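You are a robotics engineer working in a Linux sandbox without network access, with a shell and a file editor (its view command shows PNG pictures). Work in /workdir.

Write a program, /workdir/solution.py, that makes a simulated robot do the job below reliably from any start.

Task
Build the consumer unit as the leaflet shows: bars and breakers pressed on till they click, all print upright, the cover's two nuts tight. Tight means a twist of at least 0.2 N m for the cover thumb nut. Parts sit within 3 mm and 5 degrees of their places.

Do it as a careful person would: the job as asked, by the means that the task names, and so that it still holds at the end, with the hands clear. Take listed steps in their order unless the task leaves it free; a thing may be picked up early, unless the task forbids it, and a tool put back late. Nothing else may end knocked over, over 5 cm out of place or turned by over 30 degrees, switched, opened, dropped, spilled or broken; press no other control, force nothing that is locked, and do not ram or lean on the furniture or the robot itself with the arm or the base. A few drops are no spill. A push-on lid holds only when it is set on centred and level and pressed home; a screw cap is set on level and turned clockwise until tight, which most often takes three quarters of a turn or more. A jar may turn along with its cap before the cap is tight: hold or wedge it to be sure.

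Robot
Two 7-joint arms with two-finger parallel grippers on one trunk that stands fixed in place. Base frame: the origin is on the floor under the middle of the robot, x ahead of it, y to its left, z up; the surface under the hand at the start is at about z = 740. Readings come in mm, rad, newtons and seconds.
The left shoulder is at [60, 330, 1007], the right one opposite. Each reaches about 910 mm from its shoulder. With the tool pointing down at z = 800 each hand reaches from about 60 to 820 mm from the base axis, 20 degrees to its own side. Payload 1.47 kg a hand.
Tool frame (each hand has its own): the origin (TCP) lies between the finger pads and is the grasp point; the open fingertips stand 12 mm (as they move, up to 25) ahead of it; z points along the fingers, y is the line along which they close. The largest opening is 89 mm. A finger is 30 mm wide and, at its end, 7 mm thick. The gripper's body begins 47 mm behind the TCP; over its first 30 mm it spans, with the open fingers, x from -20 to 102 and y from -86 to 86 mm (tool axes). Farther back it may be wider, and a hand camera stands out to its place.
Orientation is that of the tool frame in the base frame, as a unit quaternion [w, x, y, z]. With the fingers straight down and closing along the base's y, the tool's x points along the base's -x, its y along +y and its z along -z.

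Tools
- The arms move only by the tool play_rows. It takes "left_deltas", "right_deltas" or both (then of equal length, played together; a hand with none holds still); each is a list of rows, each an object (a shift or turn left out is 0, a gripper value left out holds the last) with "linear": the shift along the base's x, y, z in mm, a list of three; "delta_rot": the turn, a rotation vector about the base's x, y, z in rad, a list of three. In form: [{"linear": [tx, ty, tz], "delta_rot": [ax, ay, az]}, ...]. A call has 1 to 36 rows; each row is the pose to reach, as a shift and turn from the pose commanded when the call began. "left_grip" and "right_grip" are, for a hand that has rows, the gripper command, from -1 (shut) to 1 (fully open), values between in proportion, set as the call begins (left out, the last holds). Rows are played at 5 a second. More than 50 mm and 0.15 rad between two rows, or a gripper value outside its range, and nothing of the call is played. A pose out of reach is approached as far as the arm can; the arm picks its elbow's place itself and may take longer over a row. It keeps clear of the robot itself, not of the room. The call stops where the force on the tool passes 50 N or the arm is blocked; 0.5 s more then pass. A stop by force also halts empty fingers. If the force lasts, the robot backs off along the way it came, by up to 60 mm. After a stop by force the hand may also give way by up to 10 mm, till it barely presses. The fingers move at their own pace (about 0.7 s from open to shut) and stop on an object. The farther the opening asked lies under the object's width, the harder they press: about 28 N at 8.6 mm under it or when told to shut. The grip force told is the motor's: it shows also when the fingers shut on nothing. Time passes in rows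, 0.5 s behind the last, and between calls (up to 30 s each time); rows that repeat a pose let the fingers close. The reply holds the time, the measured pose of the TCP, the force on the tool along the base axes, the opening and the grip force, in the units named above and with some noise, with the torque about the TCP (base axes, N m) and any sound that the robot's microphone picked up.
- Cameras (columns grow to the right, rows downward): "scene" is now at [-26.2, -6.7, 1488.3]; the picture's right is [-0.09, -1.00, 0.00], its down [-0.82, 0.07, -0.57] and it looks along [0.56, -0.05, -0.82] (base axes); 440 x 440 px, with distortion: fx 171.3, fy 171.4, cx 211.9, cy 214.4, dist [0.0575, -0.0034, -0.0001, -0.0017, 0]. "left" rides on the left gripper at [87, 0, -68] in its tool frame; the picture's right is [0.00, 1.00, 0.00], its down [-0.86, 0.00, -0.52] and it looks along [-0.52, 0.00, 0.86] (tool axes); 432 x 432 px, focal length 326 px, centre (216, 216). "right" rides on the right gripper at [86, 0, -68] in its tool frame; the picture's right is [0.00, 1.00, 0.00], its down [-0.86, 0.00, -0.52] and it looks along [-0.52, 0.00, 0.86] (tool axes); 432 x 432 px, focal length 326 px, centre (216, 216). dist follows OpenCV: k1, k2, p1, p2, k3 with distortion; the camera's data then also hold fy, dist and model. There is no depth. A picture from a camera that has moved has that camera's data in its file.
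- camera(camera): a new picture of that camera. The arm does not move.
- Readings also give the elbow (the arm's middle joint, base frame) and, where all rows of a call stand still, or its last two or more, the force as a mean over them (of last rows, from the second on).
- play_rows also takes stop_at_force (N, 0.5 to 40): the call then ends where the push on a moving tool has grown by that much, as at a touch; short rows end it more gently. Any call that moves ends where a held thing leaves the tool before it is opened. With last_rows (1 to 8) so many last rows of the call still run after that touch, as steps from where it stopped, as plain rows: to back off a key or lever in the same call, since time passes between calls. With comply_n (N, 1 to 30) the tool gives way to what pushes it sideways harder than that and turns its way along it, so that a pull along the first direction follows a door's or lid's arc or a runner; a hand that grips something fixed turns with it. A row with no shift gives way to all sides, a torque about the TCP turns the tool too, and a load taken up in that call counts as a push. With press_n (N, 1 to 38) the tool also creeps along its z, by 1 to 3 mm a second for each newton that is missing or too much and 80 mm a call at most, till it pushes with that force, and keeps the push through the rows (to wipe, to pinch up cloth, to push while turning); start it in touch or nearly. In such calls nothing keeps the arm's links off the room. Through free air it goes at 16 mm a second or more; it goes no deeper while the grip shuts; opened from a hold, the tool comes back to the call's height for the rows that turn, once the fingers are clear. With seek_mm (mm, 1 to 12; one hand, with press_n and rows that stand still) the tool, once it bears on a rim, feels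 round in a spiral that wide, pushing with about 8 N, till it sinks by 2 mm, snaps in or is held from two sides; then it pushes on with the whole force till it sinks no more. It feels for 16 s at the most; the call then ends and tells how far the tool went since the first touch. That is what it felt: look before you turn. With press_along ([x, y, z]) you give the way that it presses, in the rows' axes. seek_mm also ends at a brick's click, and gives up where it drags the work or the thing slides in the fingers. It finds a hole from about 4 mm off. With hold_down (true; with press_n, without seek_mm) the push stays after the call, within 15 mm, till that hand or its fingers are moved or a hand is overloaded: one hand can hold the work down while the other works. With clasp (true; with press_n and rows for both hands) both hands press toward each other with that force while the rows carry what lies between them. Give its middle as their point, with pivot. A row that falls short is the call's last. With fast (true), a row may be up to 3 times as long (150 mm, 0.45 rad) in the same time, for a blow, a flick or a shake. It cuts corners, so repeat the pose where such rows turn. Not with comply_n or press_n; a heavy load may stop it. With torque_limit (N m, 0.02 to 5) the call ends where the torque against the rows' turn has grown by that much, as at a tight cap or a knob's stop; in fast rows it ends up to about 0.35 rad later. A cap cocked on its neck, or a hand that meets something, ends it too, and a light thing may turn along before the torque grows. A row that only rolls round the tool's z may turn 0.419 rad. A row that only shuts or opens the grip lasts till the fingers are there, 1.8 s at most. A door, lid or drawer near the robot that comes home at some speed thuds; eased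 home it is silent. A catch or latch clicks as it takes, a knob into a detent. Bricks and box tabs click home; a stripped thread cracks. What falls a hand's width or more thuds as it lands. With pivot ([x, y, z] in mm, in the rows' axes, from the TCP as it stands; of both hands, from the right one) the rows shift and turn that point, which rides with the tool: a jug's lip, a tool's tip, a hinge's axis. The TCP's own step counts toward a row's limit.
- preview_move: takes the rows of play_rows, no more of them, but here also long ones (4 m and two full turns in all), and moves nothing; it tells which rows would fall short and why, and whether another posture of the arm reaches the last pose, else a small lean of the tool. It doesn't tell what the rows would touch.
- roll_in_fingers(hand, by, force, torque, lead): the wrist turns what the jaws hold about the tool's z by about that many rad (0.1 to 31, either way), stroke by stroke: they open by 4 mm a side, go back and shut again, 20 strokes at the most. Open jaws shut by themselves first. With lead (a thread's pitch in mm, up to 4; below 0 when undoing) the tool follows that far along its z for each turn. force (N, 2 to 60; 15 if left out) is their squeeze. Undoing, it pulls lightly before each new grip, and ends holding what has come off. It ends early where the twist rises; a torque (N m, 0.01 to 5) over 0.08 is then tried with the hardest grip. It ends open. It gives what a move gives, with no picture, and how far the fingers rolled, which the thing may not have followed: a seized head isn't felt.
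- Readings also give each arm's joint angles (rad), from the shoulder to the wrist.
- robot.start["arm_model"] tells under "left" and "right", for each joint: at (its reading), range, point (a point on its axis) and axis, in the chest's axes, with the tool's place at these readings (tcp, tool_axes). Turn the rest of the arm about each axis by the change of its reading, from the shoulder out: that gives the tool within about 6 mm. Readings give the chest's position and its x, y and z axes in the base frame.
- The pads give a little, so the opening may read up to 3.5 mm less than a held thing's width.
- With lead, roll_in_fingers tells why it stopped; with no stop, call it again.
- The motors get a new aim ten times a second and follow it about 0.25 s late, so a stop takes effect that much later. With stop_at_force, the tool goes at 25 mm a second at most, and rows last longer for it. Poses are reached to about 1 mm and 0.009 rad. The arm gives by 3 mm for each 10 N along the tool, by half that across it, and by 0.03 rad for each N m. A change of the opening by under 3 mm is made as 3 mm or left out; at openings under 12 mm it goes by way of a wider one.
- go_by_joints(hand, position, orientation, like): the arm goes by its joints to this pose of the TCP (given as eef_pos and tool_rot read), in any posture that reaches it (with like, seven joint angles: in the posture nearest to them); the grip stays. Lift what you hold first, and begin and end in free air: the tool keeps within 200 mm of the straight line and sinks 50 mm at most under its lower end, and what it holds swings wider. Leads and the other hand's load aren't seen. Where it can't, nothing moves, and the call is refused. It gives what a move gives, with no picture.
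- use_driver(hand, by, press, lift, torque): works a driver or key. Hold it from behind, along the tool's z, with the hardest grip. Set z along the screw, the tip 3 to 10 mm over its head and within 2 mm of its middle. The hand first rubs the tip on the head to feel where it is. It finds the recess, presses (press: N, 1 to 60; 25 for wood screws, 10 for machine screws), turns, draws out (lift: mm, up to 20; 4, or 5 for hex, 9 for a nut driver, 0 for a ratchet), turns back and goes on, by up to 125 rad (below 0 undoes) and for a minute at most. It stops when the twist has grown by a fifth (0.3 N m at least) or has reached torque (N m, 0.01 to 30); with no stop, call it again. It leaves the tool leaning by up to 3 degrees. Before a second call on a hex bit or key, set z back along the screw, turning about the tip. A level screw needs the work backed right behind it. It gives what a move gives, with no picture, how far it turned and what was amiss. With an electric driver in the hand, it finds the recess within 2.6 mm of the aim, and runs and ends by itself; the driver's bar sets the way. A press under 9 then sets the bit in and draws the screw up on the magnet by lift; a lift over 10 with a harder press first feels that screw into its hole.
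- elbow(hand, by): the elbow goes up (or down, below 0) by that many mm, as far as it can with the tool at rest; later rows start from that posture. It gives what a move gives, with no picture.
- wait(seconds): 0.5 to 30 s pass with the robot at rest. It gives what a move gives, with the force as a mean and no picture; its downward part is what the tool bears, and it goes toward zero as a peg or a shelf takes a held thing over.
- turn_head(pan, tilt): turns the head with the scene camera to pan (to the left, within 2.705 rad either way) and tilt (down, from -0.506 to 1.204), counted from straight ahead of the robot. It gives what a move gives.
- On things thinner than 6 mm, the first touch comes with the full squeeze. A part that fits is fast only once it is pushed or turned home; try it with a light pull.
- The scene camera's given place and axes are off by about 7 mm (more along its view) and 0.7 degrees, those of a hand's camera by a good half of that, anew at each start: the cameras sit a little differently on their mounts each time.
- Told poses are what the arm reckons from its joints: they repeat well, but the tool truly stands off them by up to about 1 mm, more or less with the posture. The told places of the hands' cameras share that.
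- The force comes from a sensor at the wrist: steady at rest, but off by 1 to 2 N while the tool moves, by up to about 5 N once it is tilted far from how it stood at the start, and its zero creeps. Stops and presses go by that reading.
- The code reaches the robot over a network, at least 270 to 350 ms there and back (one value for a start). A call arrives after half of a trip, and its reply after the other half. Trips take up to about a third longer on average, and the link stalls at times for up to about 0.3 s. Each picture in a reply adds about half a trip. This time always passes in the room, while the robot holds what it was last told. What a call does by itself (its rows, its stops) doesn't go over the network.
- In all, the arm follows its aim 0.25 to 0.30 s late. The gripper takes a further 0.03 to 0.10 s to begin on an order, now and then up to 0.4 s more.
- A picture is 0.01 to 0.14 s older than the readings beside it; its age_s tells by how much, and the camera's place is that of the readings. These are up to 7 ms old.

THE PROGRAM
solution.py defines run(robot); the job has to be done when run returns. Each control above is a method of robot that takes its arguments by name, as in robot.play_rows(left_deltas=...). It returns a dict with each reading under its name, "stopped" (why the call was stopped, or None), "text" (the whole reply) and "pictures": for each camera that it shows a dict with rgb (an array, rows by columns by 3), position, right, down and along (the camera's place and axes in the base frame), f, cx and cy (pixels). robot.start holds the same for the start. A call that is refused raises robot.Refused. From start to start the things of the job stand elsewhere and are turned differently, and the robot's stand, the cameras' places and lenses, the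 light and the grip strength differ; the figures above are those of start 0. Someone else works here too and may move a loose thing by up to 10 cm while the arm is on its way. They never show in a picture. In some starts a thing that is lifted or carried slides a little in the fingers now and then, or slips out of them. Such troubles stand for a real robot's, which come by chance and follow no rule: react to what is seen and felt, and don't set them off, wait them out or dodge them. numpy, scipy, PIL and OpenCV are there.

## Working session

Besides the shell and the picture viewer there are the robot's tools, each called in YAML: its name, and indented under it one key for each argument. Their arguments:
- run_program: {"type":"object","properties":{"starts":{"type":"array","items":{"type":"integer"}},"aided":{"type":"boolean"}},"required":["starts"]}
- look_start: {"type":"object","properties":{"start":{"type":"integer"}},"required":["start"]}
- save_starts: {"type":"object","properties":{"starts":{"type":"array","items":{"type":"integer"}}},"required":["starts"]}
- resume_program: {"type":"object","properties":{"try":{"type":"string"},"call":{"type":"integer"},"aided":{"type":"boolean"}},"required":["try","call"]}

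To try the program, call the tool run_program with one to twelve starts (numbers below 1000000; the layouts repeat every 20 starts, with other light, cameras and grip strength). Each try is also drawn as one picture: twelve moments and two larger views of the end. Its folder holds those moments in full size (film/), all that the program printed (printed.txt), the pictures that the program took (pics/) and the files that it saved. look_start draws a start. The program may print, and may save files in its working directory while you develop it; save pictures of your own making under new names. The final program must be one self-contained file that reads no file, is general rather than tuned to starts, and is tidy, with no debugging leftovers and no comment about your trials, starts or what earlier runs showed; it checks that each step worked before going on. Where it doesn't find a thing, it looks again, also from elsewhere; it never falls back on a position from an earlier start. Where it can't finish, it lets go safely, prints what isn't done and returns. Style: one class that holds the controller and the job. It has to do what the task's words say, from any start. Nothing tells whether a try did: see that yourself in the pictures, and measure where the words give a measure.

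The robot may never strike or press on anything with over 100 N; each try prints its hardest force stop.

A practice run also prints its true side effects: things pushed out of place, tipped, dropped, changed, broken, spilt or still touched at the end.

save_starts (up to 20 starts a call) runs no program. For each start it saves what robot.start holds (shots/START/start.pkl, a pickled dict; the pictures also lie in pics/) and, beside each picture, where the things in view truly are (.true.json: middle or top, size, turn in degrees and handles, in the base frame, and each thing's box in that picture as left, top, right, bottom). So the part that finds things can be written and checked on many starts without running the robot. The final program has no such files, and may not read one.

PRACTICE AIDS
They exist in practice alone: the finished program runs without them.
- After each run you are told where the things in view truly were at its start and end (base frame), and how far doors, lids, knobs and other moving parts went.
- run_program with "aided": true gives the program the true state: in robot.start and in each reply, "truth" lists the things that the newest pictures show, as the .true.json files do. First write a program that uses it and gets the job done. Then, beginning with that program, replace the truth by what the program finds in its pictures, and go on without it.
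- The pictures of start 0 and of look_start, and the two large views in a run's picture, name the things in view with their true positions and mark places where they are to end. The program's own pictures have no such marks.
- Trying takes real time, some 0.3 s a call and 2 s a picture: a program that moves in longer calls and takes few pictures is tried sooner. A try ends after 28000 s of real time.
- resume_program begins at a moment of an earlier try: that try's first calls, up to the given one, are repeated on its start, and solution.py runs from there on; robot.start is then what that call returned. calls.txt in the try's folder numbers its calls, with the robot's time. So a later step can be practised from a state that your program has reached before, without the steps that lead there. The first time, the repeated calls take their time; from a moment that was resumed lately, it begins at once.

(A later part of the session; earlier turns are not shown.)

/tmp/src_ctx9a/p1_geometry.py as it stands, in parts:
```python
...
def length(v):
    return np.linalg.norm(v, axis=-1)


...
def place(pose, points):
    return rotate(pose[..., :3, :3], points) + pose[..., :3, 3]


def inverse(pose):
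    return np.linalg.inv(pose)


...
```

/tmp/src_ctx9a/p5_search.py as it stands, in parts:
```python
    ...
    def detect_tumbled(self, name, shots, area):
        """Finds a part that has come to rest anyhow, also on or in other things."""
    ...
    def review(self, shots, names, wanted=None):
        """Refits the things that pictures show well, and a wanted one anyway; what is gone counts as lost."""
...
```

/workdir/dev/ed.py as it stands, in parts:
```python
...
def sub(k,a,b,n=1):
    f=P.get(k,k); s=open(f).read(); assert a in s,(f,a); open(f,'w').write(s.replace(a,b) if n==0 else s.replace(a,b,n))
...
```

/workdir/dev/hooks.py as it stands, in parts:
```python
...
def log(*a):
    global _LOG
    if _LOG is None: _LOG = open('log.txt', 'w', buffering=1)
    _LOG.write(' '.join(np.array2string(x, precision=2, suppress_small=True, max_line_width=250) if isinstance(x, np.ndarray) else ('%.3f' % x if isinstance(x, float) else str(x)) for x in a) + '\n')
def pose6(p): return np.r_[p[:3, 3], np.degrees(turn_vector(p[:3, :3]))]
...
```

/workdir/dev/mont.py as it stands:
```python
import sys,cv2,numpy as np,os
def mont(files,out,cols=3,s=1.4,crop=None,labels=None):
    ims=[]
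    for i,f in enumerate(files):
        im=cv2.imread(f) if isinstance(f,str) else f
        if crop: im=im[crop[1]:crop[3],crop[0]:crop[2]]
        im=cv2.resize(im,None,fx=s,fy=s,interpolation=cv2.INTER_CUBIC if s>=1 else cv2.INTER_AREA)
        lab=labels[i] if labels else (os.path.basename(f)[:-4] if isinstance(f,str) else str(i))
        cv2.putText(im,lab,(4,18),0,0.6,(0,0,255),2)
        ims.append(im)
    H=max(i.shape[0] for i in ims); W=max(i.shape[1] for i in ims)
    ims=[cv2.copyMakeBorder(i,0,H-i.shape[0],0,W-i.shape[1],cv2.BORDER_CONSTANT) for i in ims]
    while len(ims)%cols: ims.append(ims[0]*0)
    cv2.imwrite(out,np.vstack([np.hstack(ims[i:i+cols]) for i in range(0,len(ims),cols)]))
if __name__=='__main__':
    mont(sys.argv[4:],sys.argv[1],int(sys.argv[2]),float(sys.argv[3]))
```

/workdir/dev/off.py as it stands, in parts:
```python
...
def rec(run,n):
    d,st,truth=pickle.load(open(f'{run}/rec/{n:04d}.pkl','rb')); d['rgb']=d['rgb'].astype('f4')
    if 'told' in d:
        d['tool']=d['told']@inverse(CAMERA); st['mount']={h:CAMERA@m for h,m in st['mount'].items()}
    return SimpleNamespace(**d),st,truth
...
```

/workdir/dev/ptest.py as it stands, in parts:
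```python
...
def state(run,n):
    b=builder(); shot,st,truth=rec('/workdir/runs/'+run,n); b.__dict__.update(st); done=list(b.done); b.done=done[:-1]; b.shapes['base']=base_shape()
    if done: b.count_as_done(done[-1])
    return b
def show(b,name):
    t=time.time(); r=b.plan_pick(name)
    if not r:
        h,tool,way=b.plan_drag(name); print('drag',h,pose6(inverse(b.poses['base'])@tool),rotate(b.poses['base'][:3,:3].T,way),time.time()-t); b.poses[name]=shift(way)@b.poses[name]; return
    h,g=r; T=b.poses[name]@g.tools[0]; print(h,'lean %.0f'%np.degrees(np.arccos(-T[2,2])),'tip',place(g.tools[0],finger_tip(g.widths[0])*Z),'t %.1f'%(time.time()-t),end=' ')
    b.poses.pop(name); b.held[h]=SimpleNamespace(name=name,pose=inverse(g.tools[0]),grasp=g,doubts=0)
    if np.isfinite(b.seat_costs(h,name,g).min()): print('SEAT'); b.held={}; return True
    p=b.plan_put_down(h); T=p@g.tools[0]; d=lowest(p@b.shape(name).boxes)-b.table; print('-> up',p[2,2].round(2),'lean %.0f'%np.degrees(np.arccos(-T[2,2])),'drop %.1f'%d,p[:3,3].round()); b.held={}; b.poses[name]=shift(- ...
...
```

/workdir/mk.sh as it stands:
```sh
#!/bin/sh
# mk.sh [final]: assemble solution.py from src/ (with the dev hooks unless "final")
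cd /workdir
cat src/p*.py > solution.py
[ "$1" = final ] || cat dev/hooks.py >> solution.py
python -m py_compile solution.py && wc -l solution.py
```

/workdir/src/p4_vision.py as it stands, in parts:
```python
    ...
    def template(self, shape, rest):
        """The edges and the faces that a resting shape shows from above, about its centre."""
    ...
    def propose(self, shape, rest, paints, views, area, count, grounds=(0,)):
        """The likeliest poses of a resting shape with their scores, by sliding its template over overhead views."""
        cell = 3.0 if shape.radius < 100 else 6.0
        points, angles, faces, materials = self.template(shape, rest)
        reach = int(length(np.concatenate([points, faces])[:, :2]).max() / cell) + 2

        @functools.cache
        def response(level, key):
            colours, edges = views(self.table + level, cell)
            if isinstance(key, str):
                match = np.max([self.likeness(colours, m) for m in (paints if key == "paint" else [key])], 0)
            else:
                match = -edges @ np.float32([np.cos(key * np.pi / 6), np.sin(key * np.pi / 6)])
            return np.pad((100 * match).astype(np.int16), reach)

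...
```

```bash
cd /workdir && cat src/p7*
```

```text
    # ------------------------------------------------------------ handling the parts

    def close_on(self, hand, name, grasp, pose, first_shot, slack):
        """Glides from the stand-off to a grasp, feeling its way, and grips; notes how the part is held."""
        tool, opening, shape = pose @ grasp.tools[0], self.width(hand), self.shape(name)
        self.glide(hand, tool @ shift(-0.9 * STAND_OFF * Z))
        self.glide(hand, tool, stop_at_force=7, step=5)
        gripped = apart(self.tool(hand), tool)[0] < 3
        if gripped:
            self.settle(hand, tool, within=1.0)
            self.open_to(hand, 0)
            gripped = self.grips(hand, grasp)
        if not gripped:
            self.open_to(hand, opening)
            self.nudge(hand, -STAND_OFF * tool[:3, 2])
            raise RuntimeError("the fingers did not get hold of it")
        shot = self.shoot(hand)
        pose = self.fit(shape, pose, [first_shot, shot], self.others(name), slack, reaches=(6, 4, 3, 2, 2))
        off = inverse(shot.tool) @ pose @ grasp.tools[0]
        pose = frame(turn(Y, turn_vector(off[:3, :3])[1]), off[:3, 3] * (1, 0, 1)) @ inverse(grasp.tools[0])
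        self.held[hand] = SimpleNamespace(name=name, pose=pose, grasp=grasp, doubts=0,
                                          shape=self.traced(shape, shot.tool @ pose, shot))

    def let_go(self, hand, gap=2.5):
        """Opens the fingers a little; gives the part's name and pose."""
        held = self.held.pop(hand)
        pose = self.tool(hand) @ held.pose
        self.open_to(hand, held.grasp.widths[0] + 2 * gap)
        return held.name, pose

    def pick(self, name):
        """Grips a part and lifts it; one that cannot be gripped where it lies is drawn aside instead."""
        plan = self.plan_pick(name)
        if not plan or len(self.missed) % 3 == 2:
            self.missed += self.missed[-1:]
            return self.drag(name)
        hand, grasp = plan
        planned, gaps = self.poses[name] @ grasp.tools, (8, 5, 2.5)
        rooms = np.array([self.finger_room(planned, grasp.widths, gap, self.solids(name), 3)[0] for gap in gaps])
        self.open_to(hand, grasp.widths[0] + 2 * gaps[np.argmax(rooms >= rooms[-1] - 0.1)])
        self.missed.append(grasp.tools[0])
        self.go_to(hand, self.stood_off(planned[0]), planned[0])
        del self.missed[-1]
        shot = self.shoot(hand)
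        self.recheck(shot, name)
        distance, angle = apart(self.poses[name] @ grasp.tools[0], planned[0])
        if distance > 12 or angle > 0.2 or not np.isfinite(self.hold_costs(name, grasp, self.poses[name])[0]):
            raise RuntimeError("it has to be taken in another way")
        slack, pose = self.slack(name), self.poses.pop(name)
        self.lost[name] = pose[:3, 3]
        self.missed.append(grasp.tools[0])
        self.close_on(hand, name, grasp, pose, shot, slack)
        gripped = self.tool(hand)
        if self.nudge(hand, CARRY_HEIGHT * Z, step=5, stop_at_force=9):
            self.command("wait", seconds=1)
            if self.grips(hand, grasp):
                self.clicked.add(name)   # if it is then seen in its place, it was fast there already
            self.glide(hand, gripped, step=5, stop_at_force=9)
            self.let_go(hand)
            raise RuntimeError("it does not come up with the hand")
        del self.lost[name], self.missed[-1]
        self.track(hand)

    def drag(self, name):
        hand, tool, way = self.plan_drag(name)
        self.open_to(hand, 50)
        self.go_to(hand, self.stood_off(tool), tool)
        self.recheck(self.shoot(hand), name)
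        self.lost[name] = self.poses.pop(name)[:3, 3]
        self.open_to(hand, 0)
        self.glide(hand, shift(-5 * Z) @ tool, stop_at_force=3, step=4)
        self.push(hand, 4, way, stop_at_force=12)
        self.nudge(hand, CARRY_HEIGHT * Z, step=15)

    def hand_over(self, giver, grasp, pose):
        taker, held = OTHER[giver], self.held[giver]
        self.open_to(taker, grasp.widths[0] + 12)
        self.go_to(giver, pose @ inverse(held.pose))
        self.track(giver)
        tool = self.tool(giver) @ held.pose @ grasp.tools[0]
        self.go_to(taker, self.stood_off(tool), tool, make_way=False)
        shot = self.shoot(taker)
        seen, score, _ = self.measure(held.name, self.slid_poses(giver)[:20], [shot], IN_THE_AIR)
        if score < POOR_FIT:
            raise RuntimeError("it cannot be made out in the fingers")
        self.check_facing(held, seen, shot)
        giver_boxes = self.tool(giver) @ gripper_boxes(self.width(giver))
        if self.finger_room(seen @ grasp.tools, grasp.widths, 6, giver_boxes)[0] < 0:
            raise RuntimeError("it has slid into the way")
        self.close_on(taker, held.name, grasp, seen, shot, IN_THE_AIR)
        self.let_go(giver, gap=5)
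        self.nudge(giver, -STAND_OFF * self.tool(giver)[:3, 2])
        self.track(taker)

    def put_down(self, hand):
        """Lays the held part on bare table."""
        tool = self.plan_put_down(hand) @ inverse(self.held[hand].pose)
        self.go_to(hand, shift(CARRY_HEIGHT * Z) @ tool, tool)
        self.lower(hand)

    def lower(self, hand):
        """Lowers the held part till it touches and leaves it there, to be found anew."""
        start = self.tool(hand)
        self.nudge(hand, (self.table - 10 - lowest(start @ self.hand_boxes(hand))) * Z, stop_at_force=3, step=4)
        name, pose = self.let_go(hand, gap=4)
        self.lost[name], self.laid[name] = pose[:3, 3], pose[:3, 2]
        self.glide(hand, start)

    def pass_on(self, hand):
        """Takes a held part to its place, or to the other hand, or back to the table."""
        name, grasp = self.held[hand].name, self.held_grasp(hand)
        costs, meeting = self.seat_costs(hand, name, grasp)[:, 0], [np.inf]
        if name in BARS + MODULES and costs.min() > HAND_OVER_COST + 3:
            meeting = self.plan_hand_over(hand, name, grasp, np.zeros(1))
        if self.held[hand].doubts > 2:
            self.put_down(hand)
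        elif meeting[0] + 1 < costs.min():
            self.hand_over(hand, *meeting[2:])
        elif np.isfinite(costs.min()):
            self.seat(hand, self.seats(name)[costs.argmin()])
        else:
            self.put_down(hand)

    # ------------------------------------------------------------ building

    def seat(self, hand, seat):
        """Lowers the held part to its place, steered by pictures of it and the base, and leaves it there."""
        held = self.held[hand]
        name, shape = held.name, self.shape(held.name)
        entry, aside = shape.entry * Z, -3 * X * (name in MODULES)

        def goal(offset=0 * Z):
            return self.poses["base"] @ shift(offset) @ seat @ inverse(held.pose)

        def look():
            self.recheck(self.track(hand), "base")
            if not np.isfinite(self.hold_costs(name, self.held_grasp(hand), self.poses["base"] @ seat, True)[0]):
                raise RuntimeError("it has slid too far in the fingers")

        def height():
            return self.tool(hand)[2, 3] - goal()[2, 3]

        self.go_to(hand, self.over_seat(name, goal(aside)), goal())
        look()
        self.settle(hand, self.over_seat(name, goal(aside)), held.pose[:3, 3], within=1.2)
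        if self.glide(hand, goal(aside + entry), stop_at_force=7, step=5):
            raise RuntimeError("it met something on its way down")
        look()
        self.settle(hand, goal(entry), held.pose[:3, 3])
        self.clicked.discard(name)
        self.glide(hand, goal(-2 * Z), stop_at_force=4, step=3)
        newtons, low_enough = (10, 6.5) if name in BARS + MODULES else (4, 2.5)
        self.push(hand, newtons, comply_n=1.5)
        for reach in (1.2, 1.8, 2.6):
            if height() > low_enough:
                self.wiggle(hand, 4, reach, 1 / max(shape.radius, 80), self.tool(hand)[:3, :3] @ held.pose[:3, 3])
                self.push(hand, newtons, comply_n=1.5)
        off = self.tool(hand)[:3, 3] - goal()[:3, 3]
        self.push(hand, 1, comply_n=1.5)
        if name in NUTS and off[2] < -3.5:   # upside down, it slides over the thread
            self.mistook(held, UPSIDE_DOWN)
        if off[2] > low_enough or length(off[:2]) > 3.2:
            raise RuntimeError("it does not go down to its place")
        if KINDS[name].shape == "double" and name not in self.clicked:
            self.lean(hand)
        self.let_go(hand)
        self.placed[name] = seat
        self.glide(hand, self.over_seat(name, self.tool(hand)), step=15)

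    def lean(self, hand):
        """Leans a wide module on what stands beside it, since it would not keep its balance on the clip."""
        along, across = self.poses["base"][:3, :2].T
        foot = self.tool(hand)[:3, :3] @ self.held[hand].pose[:3, 3]
        self.push(hand, 1, 1.2 * along, swing=0.02 * across, comply_n=4, pivot=foot.tolist())

    def push(self, hand, newtons, way=(0, 0, 0), **options):
        """Presses straight down with a force while the tool shifts sideways."""
        return self.nudge(hand, way, step=0.7, hold=5, press_n=newtons, press_along=[0, 0, -1], **options)

    def wiggle(self, hand, newtons, reach, twist=0.0, pivot=(0, 0, 0)):
        """Moves the tool to and fro while it presses down, so that a part goes in where it fits."""
        waves = reach * np.sin(np.outer(np.arange(1, 37) * np.pi / 18, (3, 4, 5)))
        rows = [{"linear": [x, y, 0], "delta_rot": [0, 0, twist * arc]} for x, y, arc in waves.tolist()]
        return self.command("play_rows", **{hand + "_deltas": rows}, press_n=newtons, press_along=[0, 0, -1],
                            pivot=[float(v) for v in pivot])

    def press_till_click(self, hand, name, tool):
        """Presses harder and harder, and steers against the arm's give so that the part stays upright."""
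        at_rest, drift, steered = self.force(hand), np.zeros(3), np.zeros(3)
        self.glide(hand, shift(-2 * Z) @ tool, stop_at_force=4, step=3)
        for newtons in (6, 10, 14, 18, 22, 26, 30, 34, 38):
            miss = (tool[:3, 3] - self.tool(hand)[:3, 3] + GIVE * (self.force(hand) - at_rest)) * (1, 1, 0)
            drift += 0.4 * miss * (newtons > 6)
            steered += miss + drift
            stopped = self.push(hand, newtons, miss + drift)
            if stopped or name in self.clicked:
                break
        for reach in (1.2, 2.2):
            if not stopped and name not in self.clicked:
                stopped = self.wiggle(hand, newtons, reach)
        if not stopped and name not in self.clicked:
            stopped = self.nudge(hand, 0.15 * steered - 4 * Z, step=0.5, hold=2)
        for share in (2 / 3, 1 / 3, 0.05):
            if not stopped:
                stopped = self.push(hand, max(share * newtons, 1), -steered / 3)

    def inspect(self, hand, name):
        """Raises unless a part is seen to stand in its place."""
        shot = self.shoot(hand)
        self.recheck(shot, "base")
        if not self.stands(name, self.placed[name], [shot], fast=name in self.clicked and name in BARS + MODULES):
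            self.clicked.discard(name)
            pose, score = self.near_seat(name, self.placed.pop(name), [shot])
            if score > CLEAR_FIT:
                self.poses[name] = pose
            else:
                self.lost[name] = pose[:3, 3]
            raise RuntimeError("it does not stand in its place")

    def hover(self, choices, rise, name):
        """Takes a hand over the handiest of some series of tool poses at a part, given in the base's frame."""
        plans = []
        for hand, (index, tools) in itertools.product(HANDS, enumerate(self.poses["base"] @ choices)):
            cost, postures = self.reach(hand, tools, shift(rise * Z) @ tools)
            room = clearance(tools[:, None] @ gripper_boxes(NUT_WIDTH + 6), self.obstacles("base", name)).min()
            lean = 1 + tools[0, 2, 2]
            plans.append((cost.mean() + 2 * np.ptp(postures[:, 6]) + 80 * lean + 100 * (room < 3), hand, index))
        _, hand, index = min(plans)
        tool = self.poses["base"] @ choices[index, 0]
        self.go_to(hand, shift(rise * Z) @ tool, tool)
        return hand, index

    def press_home(self, name):
        """Presses on a part with the shut fingers, beside its toggle, till it clicks."""
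        top = KINDS[name].seat + ((0, 3, 62) if name in MODULES else (0, 0, 27))
        upright = frame(turn(Z, [0, np.pi]) @ turn(X, np.pi), top + finger_tip(0) * Z)
        leans = [spin(axis, lean, top) for axis in [X] + [Y] * (name in BARS) for lean in (-0.25, -0.12, 0.12, 0.25)]
        presses = np.concatenate([upright] + [lean @ upright for lean in leans])
        rise = max(CARRY_HEIGHT - top[2], 45)
        hand, index = self.hover(presses[:, None], rise, name)
        self.open_to(hand, 50)
        self.inspect(hand, name)
        if name not in self.clicked:
            tool = self.poses["base"] @ presses[index]
            self.open_to(hand, 0)
            self.settle(hand, shift(20 * Z) @ tool, within=0.8)
            self.press_till_click(hand, name, tool)
            self.nudge(hand, rise * Z, step=15)
            self.open_to(hand, 50)
            self.inspect(hand, name)
        if name not in self.clicked:
            self.poses[name] = self.poses["base"] @ self.placed.pop(name)
            raise RuntimeError("it does not click")

    def fasten(self, name):
        """Makes a part fast that stands in its place."""
        if name in NUTS:
            self.tighten(name)
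        elif name == "cover":
            self.inspect(min(HANDS, key=lambda hand: apart(self.tool(hand), self.poses["base"])[0]), name)
        else:
            self.press_home(name)
        del self.placed[name]
        self.count_as_done(name)
        self.missed, self.unsure = [], name == MODULES[-1]

    def count_as_done(self, name, done=True):
        """Adds a part to the base's model, or takes it out again."""
        self.done = [part for part in PARTS if (done if part == name else part in self.done)]
        self.shapes["base"] = base_shape([
            (KINDS[part].paint if material == "paint" else material, shift(KINDS[part].seat) @ b)
            for part in self.done if part not in NUTS for material, b in self.shape(part).parts])

    def tighten(self, name):
        """Turns a nut down its stud in short strokes, with the fingers set off to clear the modules."""
        stud = KINDS[name].seat * (1, 1, 0) + (RIM + 9.5 + finger_tip(NUT_WIDTH)) * Z
        holds = frame(turn(Z, [0, np.pi]) @ turn(X, np.pi), stud + 10 * np.sign(stud[0]) * X)
        hand, index = self.hover(spin(Z, [0, STROKE / 2, -STROKE / 2], stud) @ holds[:, None], 50, name)
        self.open_to(hand, NUT_WIDTH + 5)
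        self.inspect(hand, name)
        middle, axis = self.poses["base"] @ holds[index], place(inverse(holds[index]), stud)

        def stroke(angle, opening, way=(0, 0, 0), **options):
            """Sets the fingers, then turns about the stud to an angle from the middle."""
            now = self.tool(hand)[:3, :3]
            swing = (angle + angle_about(Z, now[:, 1], middle[:3, 1])) * Z
            return self.nudge(hand, way, swing, delay=3, pivot=(now @ axis).tolist(),
                              **self.grip(hand, opening), **options)

        def twist():
            lever = self.tool(hand)[:3, :3] @ axis / 1000
            return self.state[hand + "_wrist_torque"][2] - np.cross(lever, self.force(hand))[2]

        def final_twist():
            """Turns on in small steps, and gives the most twist that the nut holds at rest."""
            slack, most = twist(), 0.0
            for angle in STROKE / 2 - 0.04 * np.arange(1, 20):
                stroke(angle, 0, hold=2)
                if self.width(hand) < NUT_WIDTH / 2:
                    return 0.0
                most = max(most, twist() - slack)
                if most > 1.2 * TIGHT:
                    break
            return most

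        self.settle(hand, shift(50 * Z) @ middle, within=0.8)
        if self.glide(hand, middle, stop_at_force=7, step=5):
            raise RuntimeError("the fingers met something")
        snug, held, back = False, 0.0, np.zeros(3)
        for _ in range(45):
            stroke(STROKE / 2, NUT_WIDTH + 5, back, fast=True, roll=0.35)
            back = 0.3 * place(middle - self.tool(hand), axis)   # keeps the hand from wandering off the nut
            if snug:
                held, snug = final_twist(), False
            else:
                snug = bool(stroke(-STROKE / 2, 0, -0.8 * Z, torque_limit=0.8 * TIGHT, roll=0.14))
                back += 0.8 * Z * (not snug)
            if held > TIGHT or self.width(hand) < NUT_WIDTH / 2:
                break
        stroke(0, NUT_WIDTH + 5)
        self.nudge(hand, 30 * Z, step=15)
        lift = finger_tip(0) - finger_tip(NUT_WIDTH) + 6.5
        top = self.feel(hand, self.poses["base"] @ shift(lift * Z) @ holds[index])
        if held <= TIGHT or top > self.table + RIM + 3 + NUT_HEIGHT + 1.5:
            raise RuntimeError("it does not turn down tight")
        print(f"The {name} is tight at {held:.2f} N m.")

    def feel(self, hand, tool):
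        """The height at which the shut fingers touch something on their way down to a pose."""
        start = self.tool(hand)
        self.open_to(hand, 0)
        self.glide(hand, tool, stop_at_force=4, step=3)
        height = self.tool(hand)[2, 3] - finger_tip(0)
        self.glide(hand, shift(20 * Z) @ start, step=15)
        return height

    def back_off(self):
        """Lifts the hands clear of the things on the table."""
        for hand in HANDS:
            rise = self.table + CARRY_HEIGHT - lowest(self.tool(hand) @ self.hand_boxes(hand))
            if rise > 10:
                self.nudge(hand, rise * Z, step=15)

    def next_part(self):
        return next((name for name in PARTS if name not in self.done), None)

    def advance(self):
        """Takes the next step of the job."""
        name = self.next_part()
        if not self.calibrated:
            return self.explore()
        for needed in ["base"] + [name] * (not self.held and name not in self.placed):
            if needed not in self.poses:
                self.lost.setdefault(needed, None)
        if self.lost:
            self.search()
        elif self.held:
            self.pass_on(next(iter(self.held)))
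        elif self.unsure:
            self.look_over()
        elif name in self.placed:
            self.fasten(name)
        else:
            self.pick(name)

    def recover(self, troubles):
        """Gets clear after a step has failed; after several, everything is to be looked over."""
        if len(self.held) == 2:
            self.let_go(next(iter(self.held)), gap=5)
        for held in self.held.values():
            held.doubts += 1
        self.unsure = troubles % 3 == 0 or self.unsure and bool(self.held)
        self.back_off()

    def install(self):
        """Works on the next part till it is fast; gives what went wrong if it cannot."""
        name, troubles = self.next_part(), []
        for _ in range(60):
            try:
                self.advance()
            except Exception as trouble:
                troubles.append(str(trouble))
                    self.recover(len(troubles))
            if name in self.done:
                return None
            if len(troubles) > 12 or sum("not found" in trouble for trouble in troubles) > 2:
                break
        return troubles[-1] if troubles else "it never came to its place"

    def withdraw(self):
        """Lays down whatever is still held and takes both hands away."""
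        for step, hand in itertools.product((self.put_down, self.lower, self.park), HANDS):
            with contextlib.suppress(RuntimeError, self.robot.Refused):
                if hand in self.held or step == self.park:
                    step(hand)

    def build(self):
        trouble = None
        while self.next_part() and not trouble:
            trouble = self.install()
        self.withdraw()
        if trouble:
            left = ", ".join(name for name in PARTS if name not in self.done)
            print(f"Stopped at the {self.next_part()}: {trouble}. Not done: {left}.")


def run(robot):
    Builder(robot).build()
```

```bash
cd /workdir && rm -f dev/hooks3.py && cat dev/ed.py dev/ptest.py dev/hooks.py && cat dev/hooks3_chaos.txt && cat dev/tcases.py dev/teval.py
```

```text
import glob
P={k:glob.glob(f'/workdir/src/p{k}*')[0] for k in range(1,8)}
def sub(k,a,b,n=1):
    f=P.get(k,k); s=open(f).read(); assert a in s,(f,a); open(f,'w').write(s.replace(a,b) if n==0 else s.replace(a,b,n))
def between(k,a,b,new):
    """replace from the start of a up to the start of b (None: the end)"""
    f=P.get(k,k); s=open(f).read(); i=s.index(a); j=len(s) if b is None else s.index(b,i+1); open(f,'w').write(s[:i]+new+s[j:])
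from off import *
def state(run,n):
    b=builder(); shot,st,truth=rec('/workdir/runs/'+run,n); b.__dict__.update(st); done=list(b.done); b.done=done[:-1]; b.shapes['base']=base_shape()
    if done: b.count_as_done(done[-1])
    return b
def show(b,name):
    t=time.time(); r=b.plan_pick(name)
    if not r:
        h,tool,way=b.plan_drag(name); print('drag',h,pose6(inverse(b.poses['base'])@tool),rotate(b.poses['base'][:3,:3].T,way),time.time()-t); b.poses[name]=shift(way)@b.poses[name]; return
    h,g=r; T=b.poses[name]@g.tools[0]; print(h,'lean %.0f'%np.degrees(np.arccos(-T[2,2])),'tip',place(g.tools[0],finger_tip(g.widths[0])*Z),'t %.1f'%(time.time()-t),end=' ')
    b.poses.pop(name); b.held[h]=SimpleNamespace(name=name,pose=inverse(g.tools[0]),grasp=g,doubts=0)
    if np.isfinite(b.seat_costs(h,name,g).min()): print('SEAT'); b.held={}; return True
    p=b.plan_put_down(h); T=p@g.tools[0]; d=lowest(p@b.shape(name).boxes)-b.table; print('-> up',p[2,2].round(2),'lean %.0f'%np.degrees(np.arccos(-T[2,2])),'drop %.1f'%d,p[:3,3].round()); b.held={}; b.poses[name]=shift(-d*Z)@p
if __name__=='__main__':
    b=state('028_start130',1003); b.poses['first nut']=b.poses['first nut']@UPSIDE_DOWN
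    for _ in range(5):
        if show(b,'first nut'): break
    b=state('028_start122',1373)
    for _ in range(5):
        if show(b,'second nut'): break
    b=state('028_start128',[n for n in recs('/workdir/runs/028_start128') if n>300][0])
    for _ in range(5):
        if show(b,'neutral bar'): break


# ================= development hooks (not part of the final program) =================
import os as _os, pickle as _pickle, time as _time, traceback as _tb, sys as _sys
_LOG = None
def log(*a):
    global _LOG
    if _LOG is None: _LOG = open('log.txt', 'w', buffering=1)
    _LOG.write(' '.join(np.array2string(x, precision=2, suppress_small=True, max_line_width=250) if isinstance(x, np.ndarray) else ('%.3f' % x if isinstance(x, float) else str(x)) for x in a) + '\n')
def pose6(p): return np.r_[p[:3, 3], np.degrees(turn_vector(p[:3, :3]))]
class _Proxy:
    def __init__(s, robot):
        s._r = robot; s.start = robot.start; s.Refused = robot.Refused; s.n = 0; s.truth = None; s.t = 0
    def __getattr__(s, name):
        f = getattr(s._r, name)
        def g(**kw):
            s.n += 1
            try: r = f(**kw)
            except s.Refused as e:
                log('  #%d' % s.n, name, 'REFUSED', str(e)[:200]); raise
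            if 'truth' in r: s.truth = r['truth']
            if name == 'wait' and kw['seconds'] == 0.5: s.t = r['time_s']
            elif name != 'camera':
                h = kw.get('hand') or ('left' if 'left_deltas' in kw else 'right')
                d = ''
                if name == 'play_rows':
                    rows = kw[h + '_deltas']; d = '%dx %s %s' % (len(rows), np.round(rows[-1]['linear'], 1), np.round(rows[-1]['delta_rot'], 3))
                    d += ' ' + ' '.join('%s=%s' % (k, v if isinstance(v, bool) else np.round(v, 2)) for k, v in kw.items() if not k.endswith('_deltas'))
                ex = [l for l in r['text'].split('\n') if l and not l.startswith(('left_', 'right_', 'chest', 'head', 'time_s', 'left joints', 'right joints', 'truth'))]
                s.t = r['time_s']
                if 'like' in kw and abs(np.array(kw['like']) - r[h + '_joint angles']).max() > 0.45: log('TROUBLE posture', np.array(kw['like']))
                log('  #%d t%.0f' % (s.n, r['time_s']), h[0], name[:4], d, '->', r[h + '_eef_pos'], 'F', r.get(h + '_mean force') or r[h + '_force'], 'T', r[h + '_wrist_torque'], 'w', r[h + '_width'], r[h + '_joint angles'] if name != 'play_rows' else '', ' | '.join(ex)[:300])
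            return r
        return g
def _wrap(name, after=None, before=None):
    f = getattr(Builder, name, None)
    if f is None: return
    def g(self, *a, **k):
        if before: before(self, *a, **k)
        t = _time.process_time()
        try: r = f(self, *a, **k)
        finally: pass
        if after: after(self, r, _time.process_time() - t, *a, **k)
        return r
    setattr(Builder, name, g)
def snapshot(self):
    return {k: v for k, v in self.__dict__.items() if k not in ('robot', 'shapes', 'surveys')}
def _shot(self, shot, t, hand):
    _os.makedirs('rec', exist_ok=True)
    shot.n = self.robot.n
    d = dict(vars(shot)); d['rgb'] = d['rgb'].astype(np.uint8)
    st = snapshot(self); st['state'] = {k: v for k, v in st['state'].items() if k != 'pictures'}
    _pickle.dump((d, st, self.robot.truth), open('rec/%04d.pkl' % shot.n, 'wb'))
    log('  #%d shot' % shot.n, hand)
_wrap('shoot', _shot)
_wrap('calibrate', lambda s, r, t, *a: log('calibrated cpu', t, 'table', s.table, 'base', pose6(s.poses['base']), 'L', pose6(inverse(CAMERA)@s.mount['left']), s.gains['left'], 'R', pose6(inverse(CAMERA)@s.mount['right']), s.gains['right']))
_wrap('detect', lambda s, r, t, names, shots, *a, **k: log('detect cpu', t, [x.n for x in shots], 'missing', [n for n in names if n not in s.poses], {n: np.round(pose6(s.poses[n])[:3]).tolist() for n in names if n in s.poses}))
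exec(open('/workdir/dev/hooks2.py').read())
def run(robot):
    p = _Proxy(robot); t = _time.time()
    try:
        dev_run(p)
    except Exception:
        log(_tb.format_exc()); print(_tb.format_exc()[-600:])
    log('END sim %.0f real %.0f cpu %.0f calls %d' % (p.t, _time.time() - t, _time.process_time(), p.n))
# chaos: drop parts on their way to the seat, to practise the recovery
def dev_run(p):
    b = Builder(p); rng = np.random.default_rng(int(abs(p.start['left_eef_pos'][0]) * 10)); dropped = set()
    chosen = set(rng.choice(BARS, 1)) | set(rng.choice(MODULES, 1)) | set(rng.choice(NUTS, 1)) | ({'cover'} if rng.random() < 0.4 else set())
    seat = Builder.seat
    def chaos(self, hand, where):
        held = self.held[hand]; name = held.name
        if name in chosen and name not in dropped:
            dropped.add(name)
            goal = self.poses['base'] @ where @ inverse(held.pose); over = self.over_seat(name, goal)
            posture = self.reach(hand, goal[None], over[None])[1][0]; u = rng.uniform(0.55, 1.0)
            self.park(OTHER[hand]); route = [self.joints(hand)] + self.route(hand, posture)
            for via in route[1:-1]: self.swing(hand, via)
            self.swing(hand, route[-2] + u * (route[-1] - route[-2]))
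            log('TROUBLE CHAOS drop', name, 'u %.2f' % u, 'at', place(inverse(self.poses['base']) @ self.tool(hand) @ held.pose, self.shape(name).centre).round())
            self.open_to(hand, min(held.grasp.widths[0] + 12, FULL_OPENING)); self.open_to(hand, 0)
            self.command('wait', seconds=1)
        return seat(self, hand, where)
    Builder.seat = chaos
    b.build()
"""collects the looks at dropped parts: (run, name, shots, state, truth centre, tilt)"""
from off import *
import re
FR={'busbar':'busbar','earth bar':'earth terminal','neutral bar':'neutral','main switch':'main','earth leakage module':'leakage','cover':'unit cover','first nut':'nut','second nut':'nut'}
cases=[]
for run in sorted(glob.glob('/workdir/runs/02[1-9]*')+glob.glob('/workdir/runs/0[3-9]*')):
    if not os.path.exists(run+'/log.txt'): continue
    L=open(run+'/log.txt').read().split('\n'); cur=None; seen=set()
    for l in L:
        if l.startswith(' -- look_for'): cur=[l[13:].strip(),[]]
        elif l.startswith((' --','==')): cur=None
        elif cur and (m:=re.match(r'  #(\d+) shot',l)): cur[1].append(int(m[1]))
        elif cur and l.startswith('    tumbled') and cur[1]:
            name=cur[0]; fr=FR.get(name,name.split()[0])
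            R=[rec(run,n) for n in cur[1]]; st=R[-1][1]
            ts=[t for r in R for t in r[2] if fr in t['name'] and ('nut' in t['name'])==(name in NUTS)]
            b=builder(); b.__dict__.update(st)
            cams=[b.camera(r[0]) for r in R]; tg=np.mean([c[:3,3]+c[:3,2]*(b.table-c[2,3])/c[2,2] for c in cams],0)
            ts=[t for t in ts if length(np.array(t['centre'][:2])-tg[:2])<170 and t['centre'][2]>700]
            if name=='second nut' and 'base' in b.poses: ts=[t for t in ts if length(np.array(t['centre'][:2])-place(b.poses['base'],KINDS['first nut'].seat)[:2])>5]
            t=min(ts,key=lambda t:length(np.array(t['centre'][:2])-tg[:2]),default=None)
            key=(name,tuple(np.round(np.array(t['centre'])/6)) if t else None)
            if sum(k==key for k,_ in seen)<2:
                seen.add((key,cur[1][0])); cases.append((os.path.basename(run),name,cur[1],tg,t,'NOT' not in l))
                print(len(cases)-1,cases[-1][:3],t and (np.round(place(inverse(b.poses['base']),t['centre'])).tolist(),t['tilt']),cases[-1][-1])
pickle.dump(cases,open('tcases.pkl','wb'))
"""teval.py [indices]: detect_tumbled on the recorded cases"""
from off import *
if os.environ.get('P'): exec(open(os.environ['P']).read())
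cases=pickle.load(open('tcases.pkl','rb')); idx=list(map(int,sys.argv[1:])) or range(len(cases))
if os.environ.get('HALF'): idx=list(idx)[int(os.environ['HALF'])-1::2]
b=builder(); good=bad=0; T=0
def load(i):
    run,name,ns,tg,t,was=cases[i]; run='/workdir/runs/'+run
    shots=[rec(run,n)[0] for n in ns]; st=rec(run,ns[-1])[1]; b.__dict__.update(st); done=list(b.done); b.shapes['base']=base_shape()
    if not isinstance(b.placed,dict): b.placed={}
    b.done=done[:-1]
    if done: b.count_as_done(done[-1])
    b.poses.pop(name,None); b.placed.pop(name,None); b.lost[name]=tg
    b.review(shots,list(b.poses))
    return name,shots,tg,t
for i in idx:
    name,shots,tg,t=load(i); t0=time.process_time()
    if 'base' not in b.poses: continue
    b.detect_tumbled(name,shots,(tg[:2]-190,tg[:2]+190)); T+=time.process_time()-t0
    p=b.poses.get(name); sh=b.shape(name)
    if p is not None:
        lo=(sh.boxes[:,:3,3]-extent(sh.boxes)).min(0); hi=(sh.boxes[:,:3,3]+extent(sh.boxes)).max(0)
        c=place(p,(lo+hi)/2); tilt=np.degrees(np.arccos(p[2,2])); b.poses.pop(name); sc=b.sighting([name],p,shots,TUMBLED,()).scores[name]
    if t and p is not None:
        dt=abs(tilt-t['tilt']); dt=min(dt,abs(180-tilt-t['tilt'])) if name in NUTS else dt
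        ok=length(c-t['centre'])<6 and dt<9; msg='err %.1f tilt %.0f/%.0f score %.2f'%(length(c-t['centre']),tilt,t['tilt'],sc)
    else: ok=t is None and p is None; msg='truth %s found %s'%(t and t['tilt'],None if p is None else (c.round(),round(sc,2)))
    good+=ok; bad+=not ok
    if not ok or os.environ.get('ALL'): print(i,'ok ' if ok else 'BAD',name,msg,flush=True)
print('good',good,'bad',bad,'cpu each %.1f'%(T/(good+bad)))
```

```bash
cd /workdir/dev && python - <<'E'
from ed import *
sub(4,"""        points, angles, faces, materials = self.template(shape, rest)
""","""        points, angles, faces, materials = self.template(shape, rest)
        if not len(points) or not len(faces):
            return []
""")
E
cd .. && ./mk.sh; cat dev/off.py dev/hooks2.py; for s in 163 164 165 166 171; do echo == $s; grep -n "TROUBLE\|look_for" runs/031_start$s/log.txt | head -8 | cut -c1-200; done
```

```text
2108 solution.py
"""offline access to the program's code and to recorded runs"""
import os; os.environ['OMP_NUM_THREADS']=os.environ['OPENBLAS_NUM_THREADS']='1'
import sys,pickle,glob,time
sys.path.insert(0,'/workdir/dev')
from mont import mont
exec(compile(''.join(open(f).read() for f in sorted(glob.glob('/workdir/src/p*.py'))),'/workdir/solution.py','exec'))
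np.set_printoptions(precision=2,suppress=True,linewidth=200)
def pose6(p): return np.r_[p[:3, 3], np.degrees(turn_vector(p[:3, :3]))]
log=lambda *a:None
_B=None
def builder(s=0):
    global _B
    r=SimpleNamespace(start=pickle.load(open(f'/workdir/shots/{s}/start.pkl','rb')),Refused=KeyError)
    b=Builder(r)
    if _B: b.shapes=_B.shapes
    _B=b
    return b
def rec(run,n):
    d,st,truth=pickle.load(open(f'{run}/rec/{n:04d}.pkl','rb')); d['rgb']=d['rgb'].astype('f4')
    if 'told' in d:
        d['tool']=d['told']@inverse(CAMERA); st['mount']={h:CAMERA@m for h,m in st['mount'].items()}
    return SimpleNamespace(**d),st,truth
def recs(run): return [int(os.path.basename(f)[:-4]) for f in sorted(glob.glob(run+'/rec/*.pkl'))]
def rundir(s): return sorted(glob.glob(f'/workdir/runs/*_start{s}'))[-1]
def overlay(b,shot,items,s=2):
    im=cv2.resize(shot.rgb.astype(np.uint8)[:,:,::-1].copy(),None,fx=s,fy=s,interpolation=cv2.INTER_CUBIC)
    if not items: return im
    sol=np.concatenate([p@sh.boxes for sh,p in items])
    for sh,p in items:
        P=place(p,sh.edges); P=P[b.in_sight(shot,P,sol)]
        for u in b.project(shot,P)[0]: cv2.circle(im,tuple(int(v) for v in ((u+.5)*s-.5)*16),12,(255,0,255),-1,cv2.LINE_AA,4)
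    return im
def items(b):
    it=[(b.shape(n),p) for n,p in b.poses.items()]
    return it+[(b.shape(v.name),b.tool(h)@v.pose) for h,v in b.held.items()]
def _measured(s, r, t, name, guesses, shots, slack, *a, **k):
    g = guesses[0]; d = inverse(g) @ r[0]
    if name == s._want or len(guesses) > 1 or r[1] < 0.4 and r[2] > 0.3 or name == 'base' or slack != NEAR_TABLE or np.linalg.norm(d[:3, 3]) > 2: log('    measure', name, len(guesses), 'score', float(r[1]), 'share', float(r[2]), 'moved', pose6(d), *(['cpu', t] if t > 0.3 else []))
_wrap('measure', _measured)
Builder._want = None
def _begin(kind):
    def f(s, *a, **k):
        _os.makedirs('snap', exist_ok=True)
        st = snapshot(s); st['state'] = None
        _pickle.dump(st, open('snap/%04d.pkl' % s.robot.n, 'wb'))
        log('==', kind, '@%d' % s.robot.n, *[x for x in a if isinstance(x, str)], [h.name for h in s.held.values()])
    return f
for _n in ('pick', 'pass_on', 'search', 'fasten', 'explore', 'withdraw', 'look_over'): _wrap(_n, before=_begin(_n))
for _n in ('seat', 'hand_over', 'put_down', 'wiggle', 'drag', 'look_for', 'survey'): _wrap(_n, before=lambda s, *a, _n=_n, **k: log(' --', _n, *[x for x in a if isinstance(x, str)], *([a[1][:3, 3]] if _n == 'press' else [])))
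def _planned(s, r, t, name):
    if not r: return log('    plan NONE')
    g = r[1]; T = s.poses[name] @ g.tools[0]
    log('    plan', r[0], 'w', float(g.widths[0]), 'lean', float(np.degrees(np.arccos(np.clip(-T[2, 2], -1, 1)))), 'tip', place(g.tools[0], finger_tip(g.widths[0]) * Z), 'cpu', t)
_wrap('plan_pick', _planned)
_wrap('fasten', lambda s, r, t, name: log('DONE', name, 't', float(s.robot.t)))
_wrap('close_on', lambda s, r, t, hand, name, grasp, *a: log('    gripped off', pose6(s.held[hand].pose @ grasp.tools[0]), 'traced', len(s.held[hand].shape.edges)))
def _track(f):
    def g(s, hand):
        old = s.held[hand].pose; shot = f(s, hand); h = s.held[hand]
        log('    track', h.name, 'edges', float(s.judge(h.shape, shot.tool @ h.pose, [shot], s.others(h.name), [])[1]), *([] if np.allclose(old, h.pose) else ['SLID', pose6(inverse(old) @ h.pose)]))
        return shot
    return g
Builder.track = _track(Builder.track)
def _traced(name):
    f = getattr(Builder, name)
    def g(s, *a):
        try: return f(s, *a)
        except (RuntimeError, s.robot.Refused) as e: log('TROUBLE', name, str(e)[:150]); raise
        except Exception: log('TROUBLE BUG', _tb.format_exc()); raise
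    setattr(Builder, name, g)
_traced('advance'); _traced('recover')
_wrap('press_till_click', lambda s, r, t, hand, name, tool: log('    pressed', name, name in s.clicked))
_wrap('detect_tumbled', lambda s, r, t, name, *a: log('    tumbled', name, 'cpu', t, pose6(s.poses[name]) if name in s.poses else 'NOT FOUND'))
def restore(p, run, n):
    """a Builder in the state that a run's newest snapshot up to call n holds"""
    import glob
    start = p.start; p.start = _pickle.load(open('/workdir/shots/0/start.pkl', 'rb'))
    b = Builder(p); p.start = start
    f = [f for f in sorted(glob.glob('/workdir/runs/%s/snap/*.pkl' % run)) if int(f[-8:-4]) <= n][-1]
    b.__dict__.update(_pickle.load(open(f, 'rb'))); b.state = start; p.n = n
    for h in b.held.values(): h.doubts = getattr(h, 'doubts', 0)
    if not isinstance(b.placed, dict): b.placed = {}; b.calibrated = True
    done, b.done = b.done, []
    for d in done: b.count_as_done(d)
    if not isinstance(b.clicked, set): b.clicked = set(); b.unsure = False
    b.__dict__.setdefault('ruled_out', [])
    return b
def dev_run(p):
    Builder(p).build()
if _os.path.exists('/workdir/dev/hooks3.py'): exec(open('/workdir/dev/hooks3.py').read())
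== 163
59: -- look_for busbar
109:TROUBLE CHAOS drop busbar u 0.90 at [-23. -47. 107.]
112:TROUBLE advance it slipped out of the fingers
114: -- look_for busbar
130:TROUBLE BUG Traceback (most recent call last):
142:    self.look_for(name, point)
147:  File "solution.py", line 1260, in look_for
163: -- look_for busbar
== 164
86:TROUBLE CHAOS drop busbar u 0.96 at [ -8. -55. 106.]
89:TROUBLE advance it slipped out of the fingers
91: -- look_for busbar
109:TROUBLE BUG Traceback (most recent call last):
121:    self.look_for(name, point)
126:  File "solution.py", line 1260, in look_for
142: -- look_for busbar
157:TROUBLE BUG Traceback (most recent call last):
== 165
63:TROUBLE CHAOS drop busbar u 0.69 at [ -6. -92. 105.]
66:TROUBLE advance it slipped out of the fingers
68: -- look_for busbar
89:TROUBLE advance it does not stand in its place
91: -- look_for busbar
106:TROUBLE BUG Traceback (most recent call last):
118:    self.look_for(name, point)
123:  File "solution.py", line 1260, in look_for
== 166
68:TROUBLE advance it slipped out of the fingers
70: -- look_for busbar
85:TROUBLE BUG Traceback (most recent call last):
97:    self.look_for(name, point)
102:  File "solution.py", line 1260, in look_for
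118: -- look_for busbar
134:TROUBLE BUG Traceback (most recent call last):
146:    self.look_for(name, point)
== 171
45: -- look_for earth bar
78:TROUBLE CHAOS drop busbar u 0.89 at [ -4. -67. 103.]
81:TROUBLE advance it slipped out of the fingers
83: -- look_for busbar
104:TROUBLE BUG Traceback (most recent call last):
116:    self.look_for(name, point)
121:  File "solution.py", line 1260, in look_for
137: -- look_for busbar
```

```bash
cd /workdir/dev && cat > bb.py <<'E'
from ptest import *
import re
for s in sys.argv[1:]:
    run='031_start'+s; L=open('/workdir/runs/'+run+'/log.txt').read().split('\n'); groups=[]; cur=None
    for l in L:
        if l.startswith(' -- look_for busbar'): cur=[]
        elif l.startswith((' --','==')): cur=None
        elif cur is not None and (m:=re.match(r'  #(\d+) shot',l)): cur.append(int(m[1]))
        elif cur and l.startswith('TROUBLE BUG'): groups.append(cur); cur=None
    ns=groups[0]; R=[rec('/workdir/runs/'+run,n) for n in ns]; b=state(run,ns[-1]); shots=[r[0] for r in R]
    t=[t for r in R for t in r[2] if 'busbar' in t['name']][-1]
    tg=b.lost['busbar']; b.review(shots,list(b.poses)); t0=time.process_time()
    b.detect_tumbled('busbar',shots,(tg[:2]-190,tg[:2]+190)); p=b.poses.get('busbar')
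    print(s,ns,'truth',place(inverse(b.poses['base']),t['centre']).round(),t['tilt'],'cpu %.1f'%(time.process_time()-t0))
    if p is None: print('   NOT FOUND'); continue
    print('   err',length(place(p,(0,0,13.5))-t['centre']).round(1),'tilt',np.degrees(np.arccos(p[2,2])).round(),pose6(inverse(b.poses['base'])@p))
    for _ in range(4):
        try:
            if show(b,'busbar'): break
        except RuntimeError as e: print(e); break
E
(python bb.py 163 164 165 > /tmp/a.txt 2>&1 &) ; python bb.py 166 171 > /tmp/b.txt 2>&1; sleep 25; cat /tmp/a.txt /tmp/b.txt
```

```text
163 [114, 117, 121] truth [-21. -47.  23.] 4 cpu 22.8
   err 1.5 tilt 5.0 [-22.2  -45.63   7.91   3.13   4.11   5.08]
right lean 5 tip [ 0.  0. 10.] t 0.8 SEAT
164 [97, 100, 103] truth [ -8. -41.  17.] 31 cpu 22.4
   err 0.8 tilt 30.0 [ -8.79 -48.33   5.32 -30.45   0.99  -3.1 ]
left lean 30 tip [22.43  0.   14.25] t 0.6 SEAT
165 [91, 94, 98] truth [ -0. -43.   9.] 90 cpu 20.9
   err 0.1 tilt 90.0 [  0.09 -29.81   8.63  90.32  -0.13  -0.35]
drag right [  0.03 -40.91  40.56 179.87  -6.77   0.  ] [-11.37  -9.78   0.  ] 0.5939347743988037
left lean 0 tip [42.57  0.   13.5 ] t 1.1 -> up 0.0 lean 0 drop 0.0 [401. -90. 746.]
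left lean 0 tip [42.57  0.   13.5 ] t 1.2 -> up 0.0 lean 0 drop 0.0 [401. -90. 746.]
left lean 0 tip [42.57  0.   13.5 ] t 1.2 -> up 0.0 lean 0 drop 0.0 [401. -90. 746.]
166 [78, 81, 85] truth [-172. -116.   36.] 100 cpu 23.4
   err 1.2 tilt 98.0 [-167.   -127.8    37.64   52.23 -125.23 -117.04]
right lean 11 tip [-42.57  -3.5   13.5 ] t 3.2 -> up 0.0 lean 15 drop 0.9 [ 420. -221.  747.]
left lean 0 tip [42.57  0.   13.5 ] t 1.7 -> up 0.0 lean 0 drop 0.0 [ 420. -221.  746.]
left lean 0 tip [42.57  0.   13.5 ] t 1.7 -> up 0.0 lean 0 drop 0.0 [ 420. -221.  746.]
left lean 0 tip [42.57  0.   13.5 ] t 1.6 -> up 0.0 lean 0 drop 0.0 [ 420. -221.  746.]
171 [88, 91, 94] truth [ -2. -78.   9.] 90 cpu 21.6
   err 2.7 tilt 82.0 [  -2.12  -67.46    8.18    0.54  117.47 -135.49]
drag left [  -2.09  -78.44   42.75 -178.69  -21.65   -0.  ] [30.67 16.87  0.  ] 0.7449648380279541
right lean 8 tip [42.57  0.   13.5 ] t 1.3 -> up 0.0 lean 0 drop 0.0 [458. 218. 746.]
left lean 0 tip [-42.57   0.    13.5 ] t 1.4 -> up 0.0 lean 0 drop 0.0 [458. 218. 746.]
left lean 0 tip [-42.57   0.    13.5 ] t 1.3 -> up 0.0 lean 0 drop 0.0 [458. 218. 746.]
```

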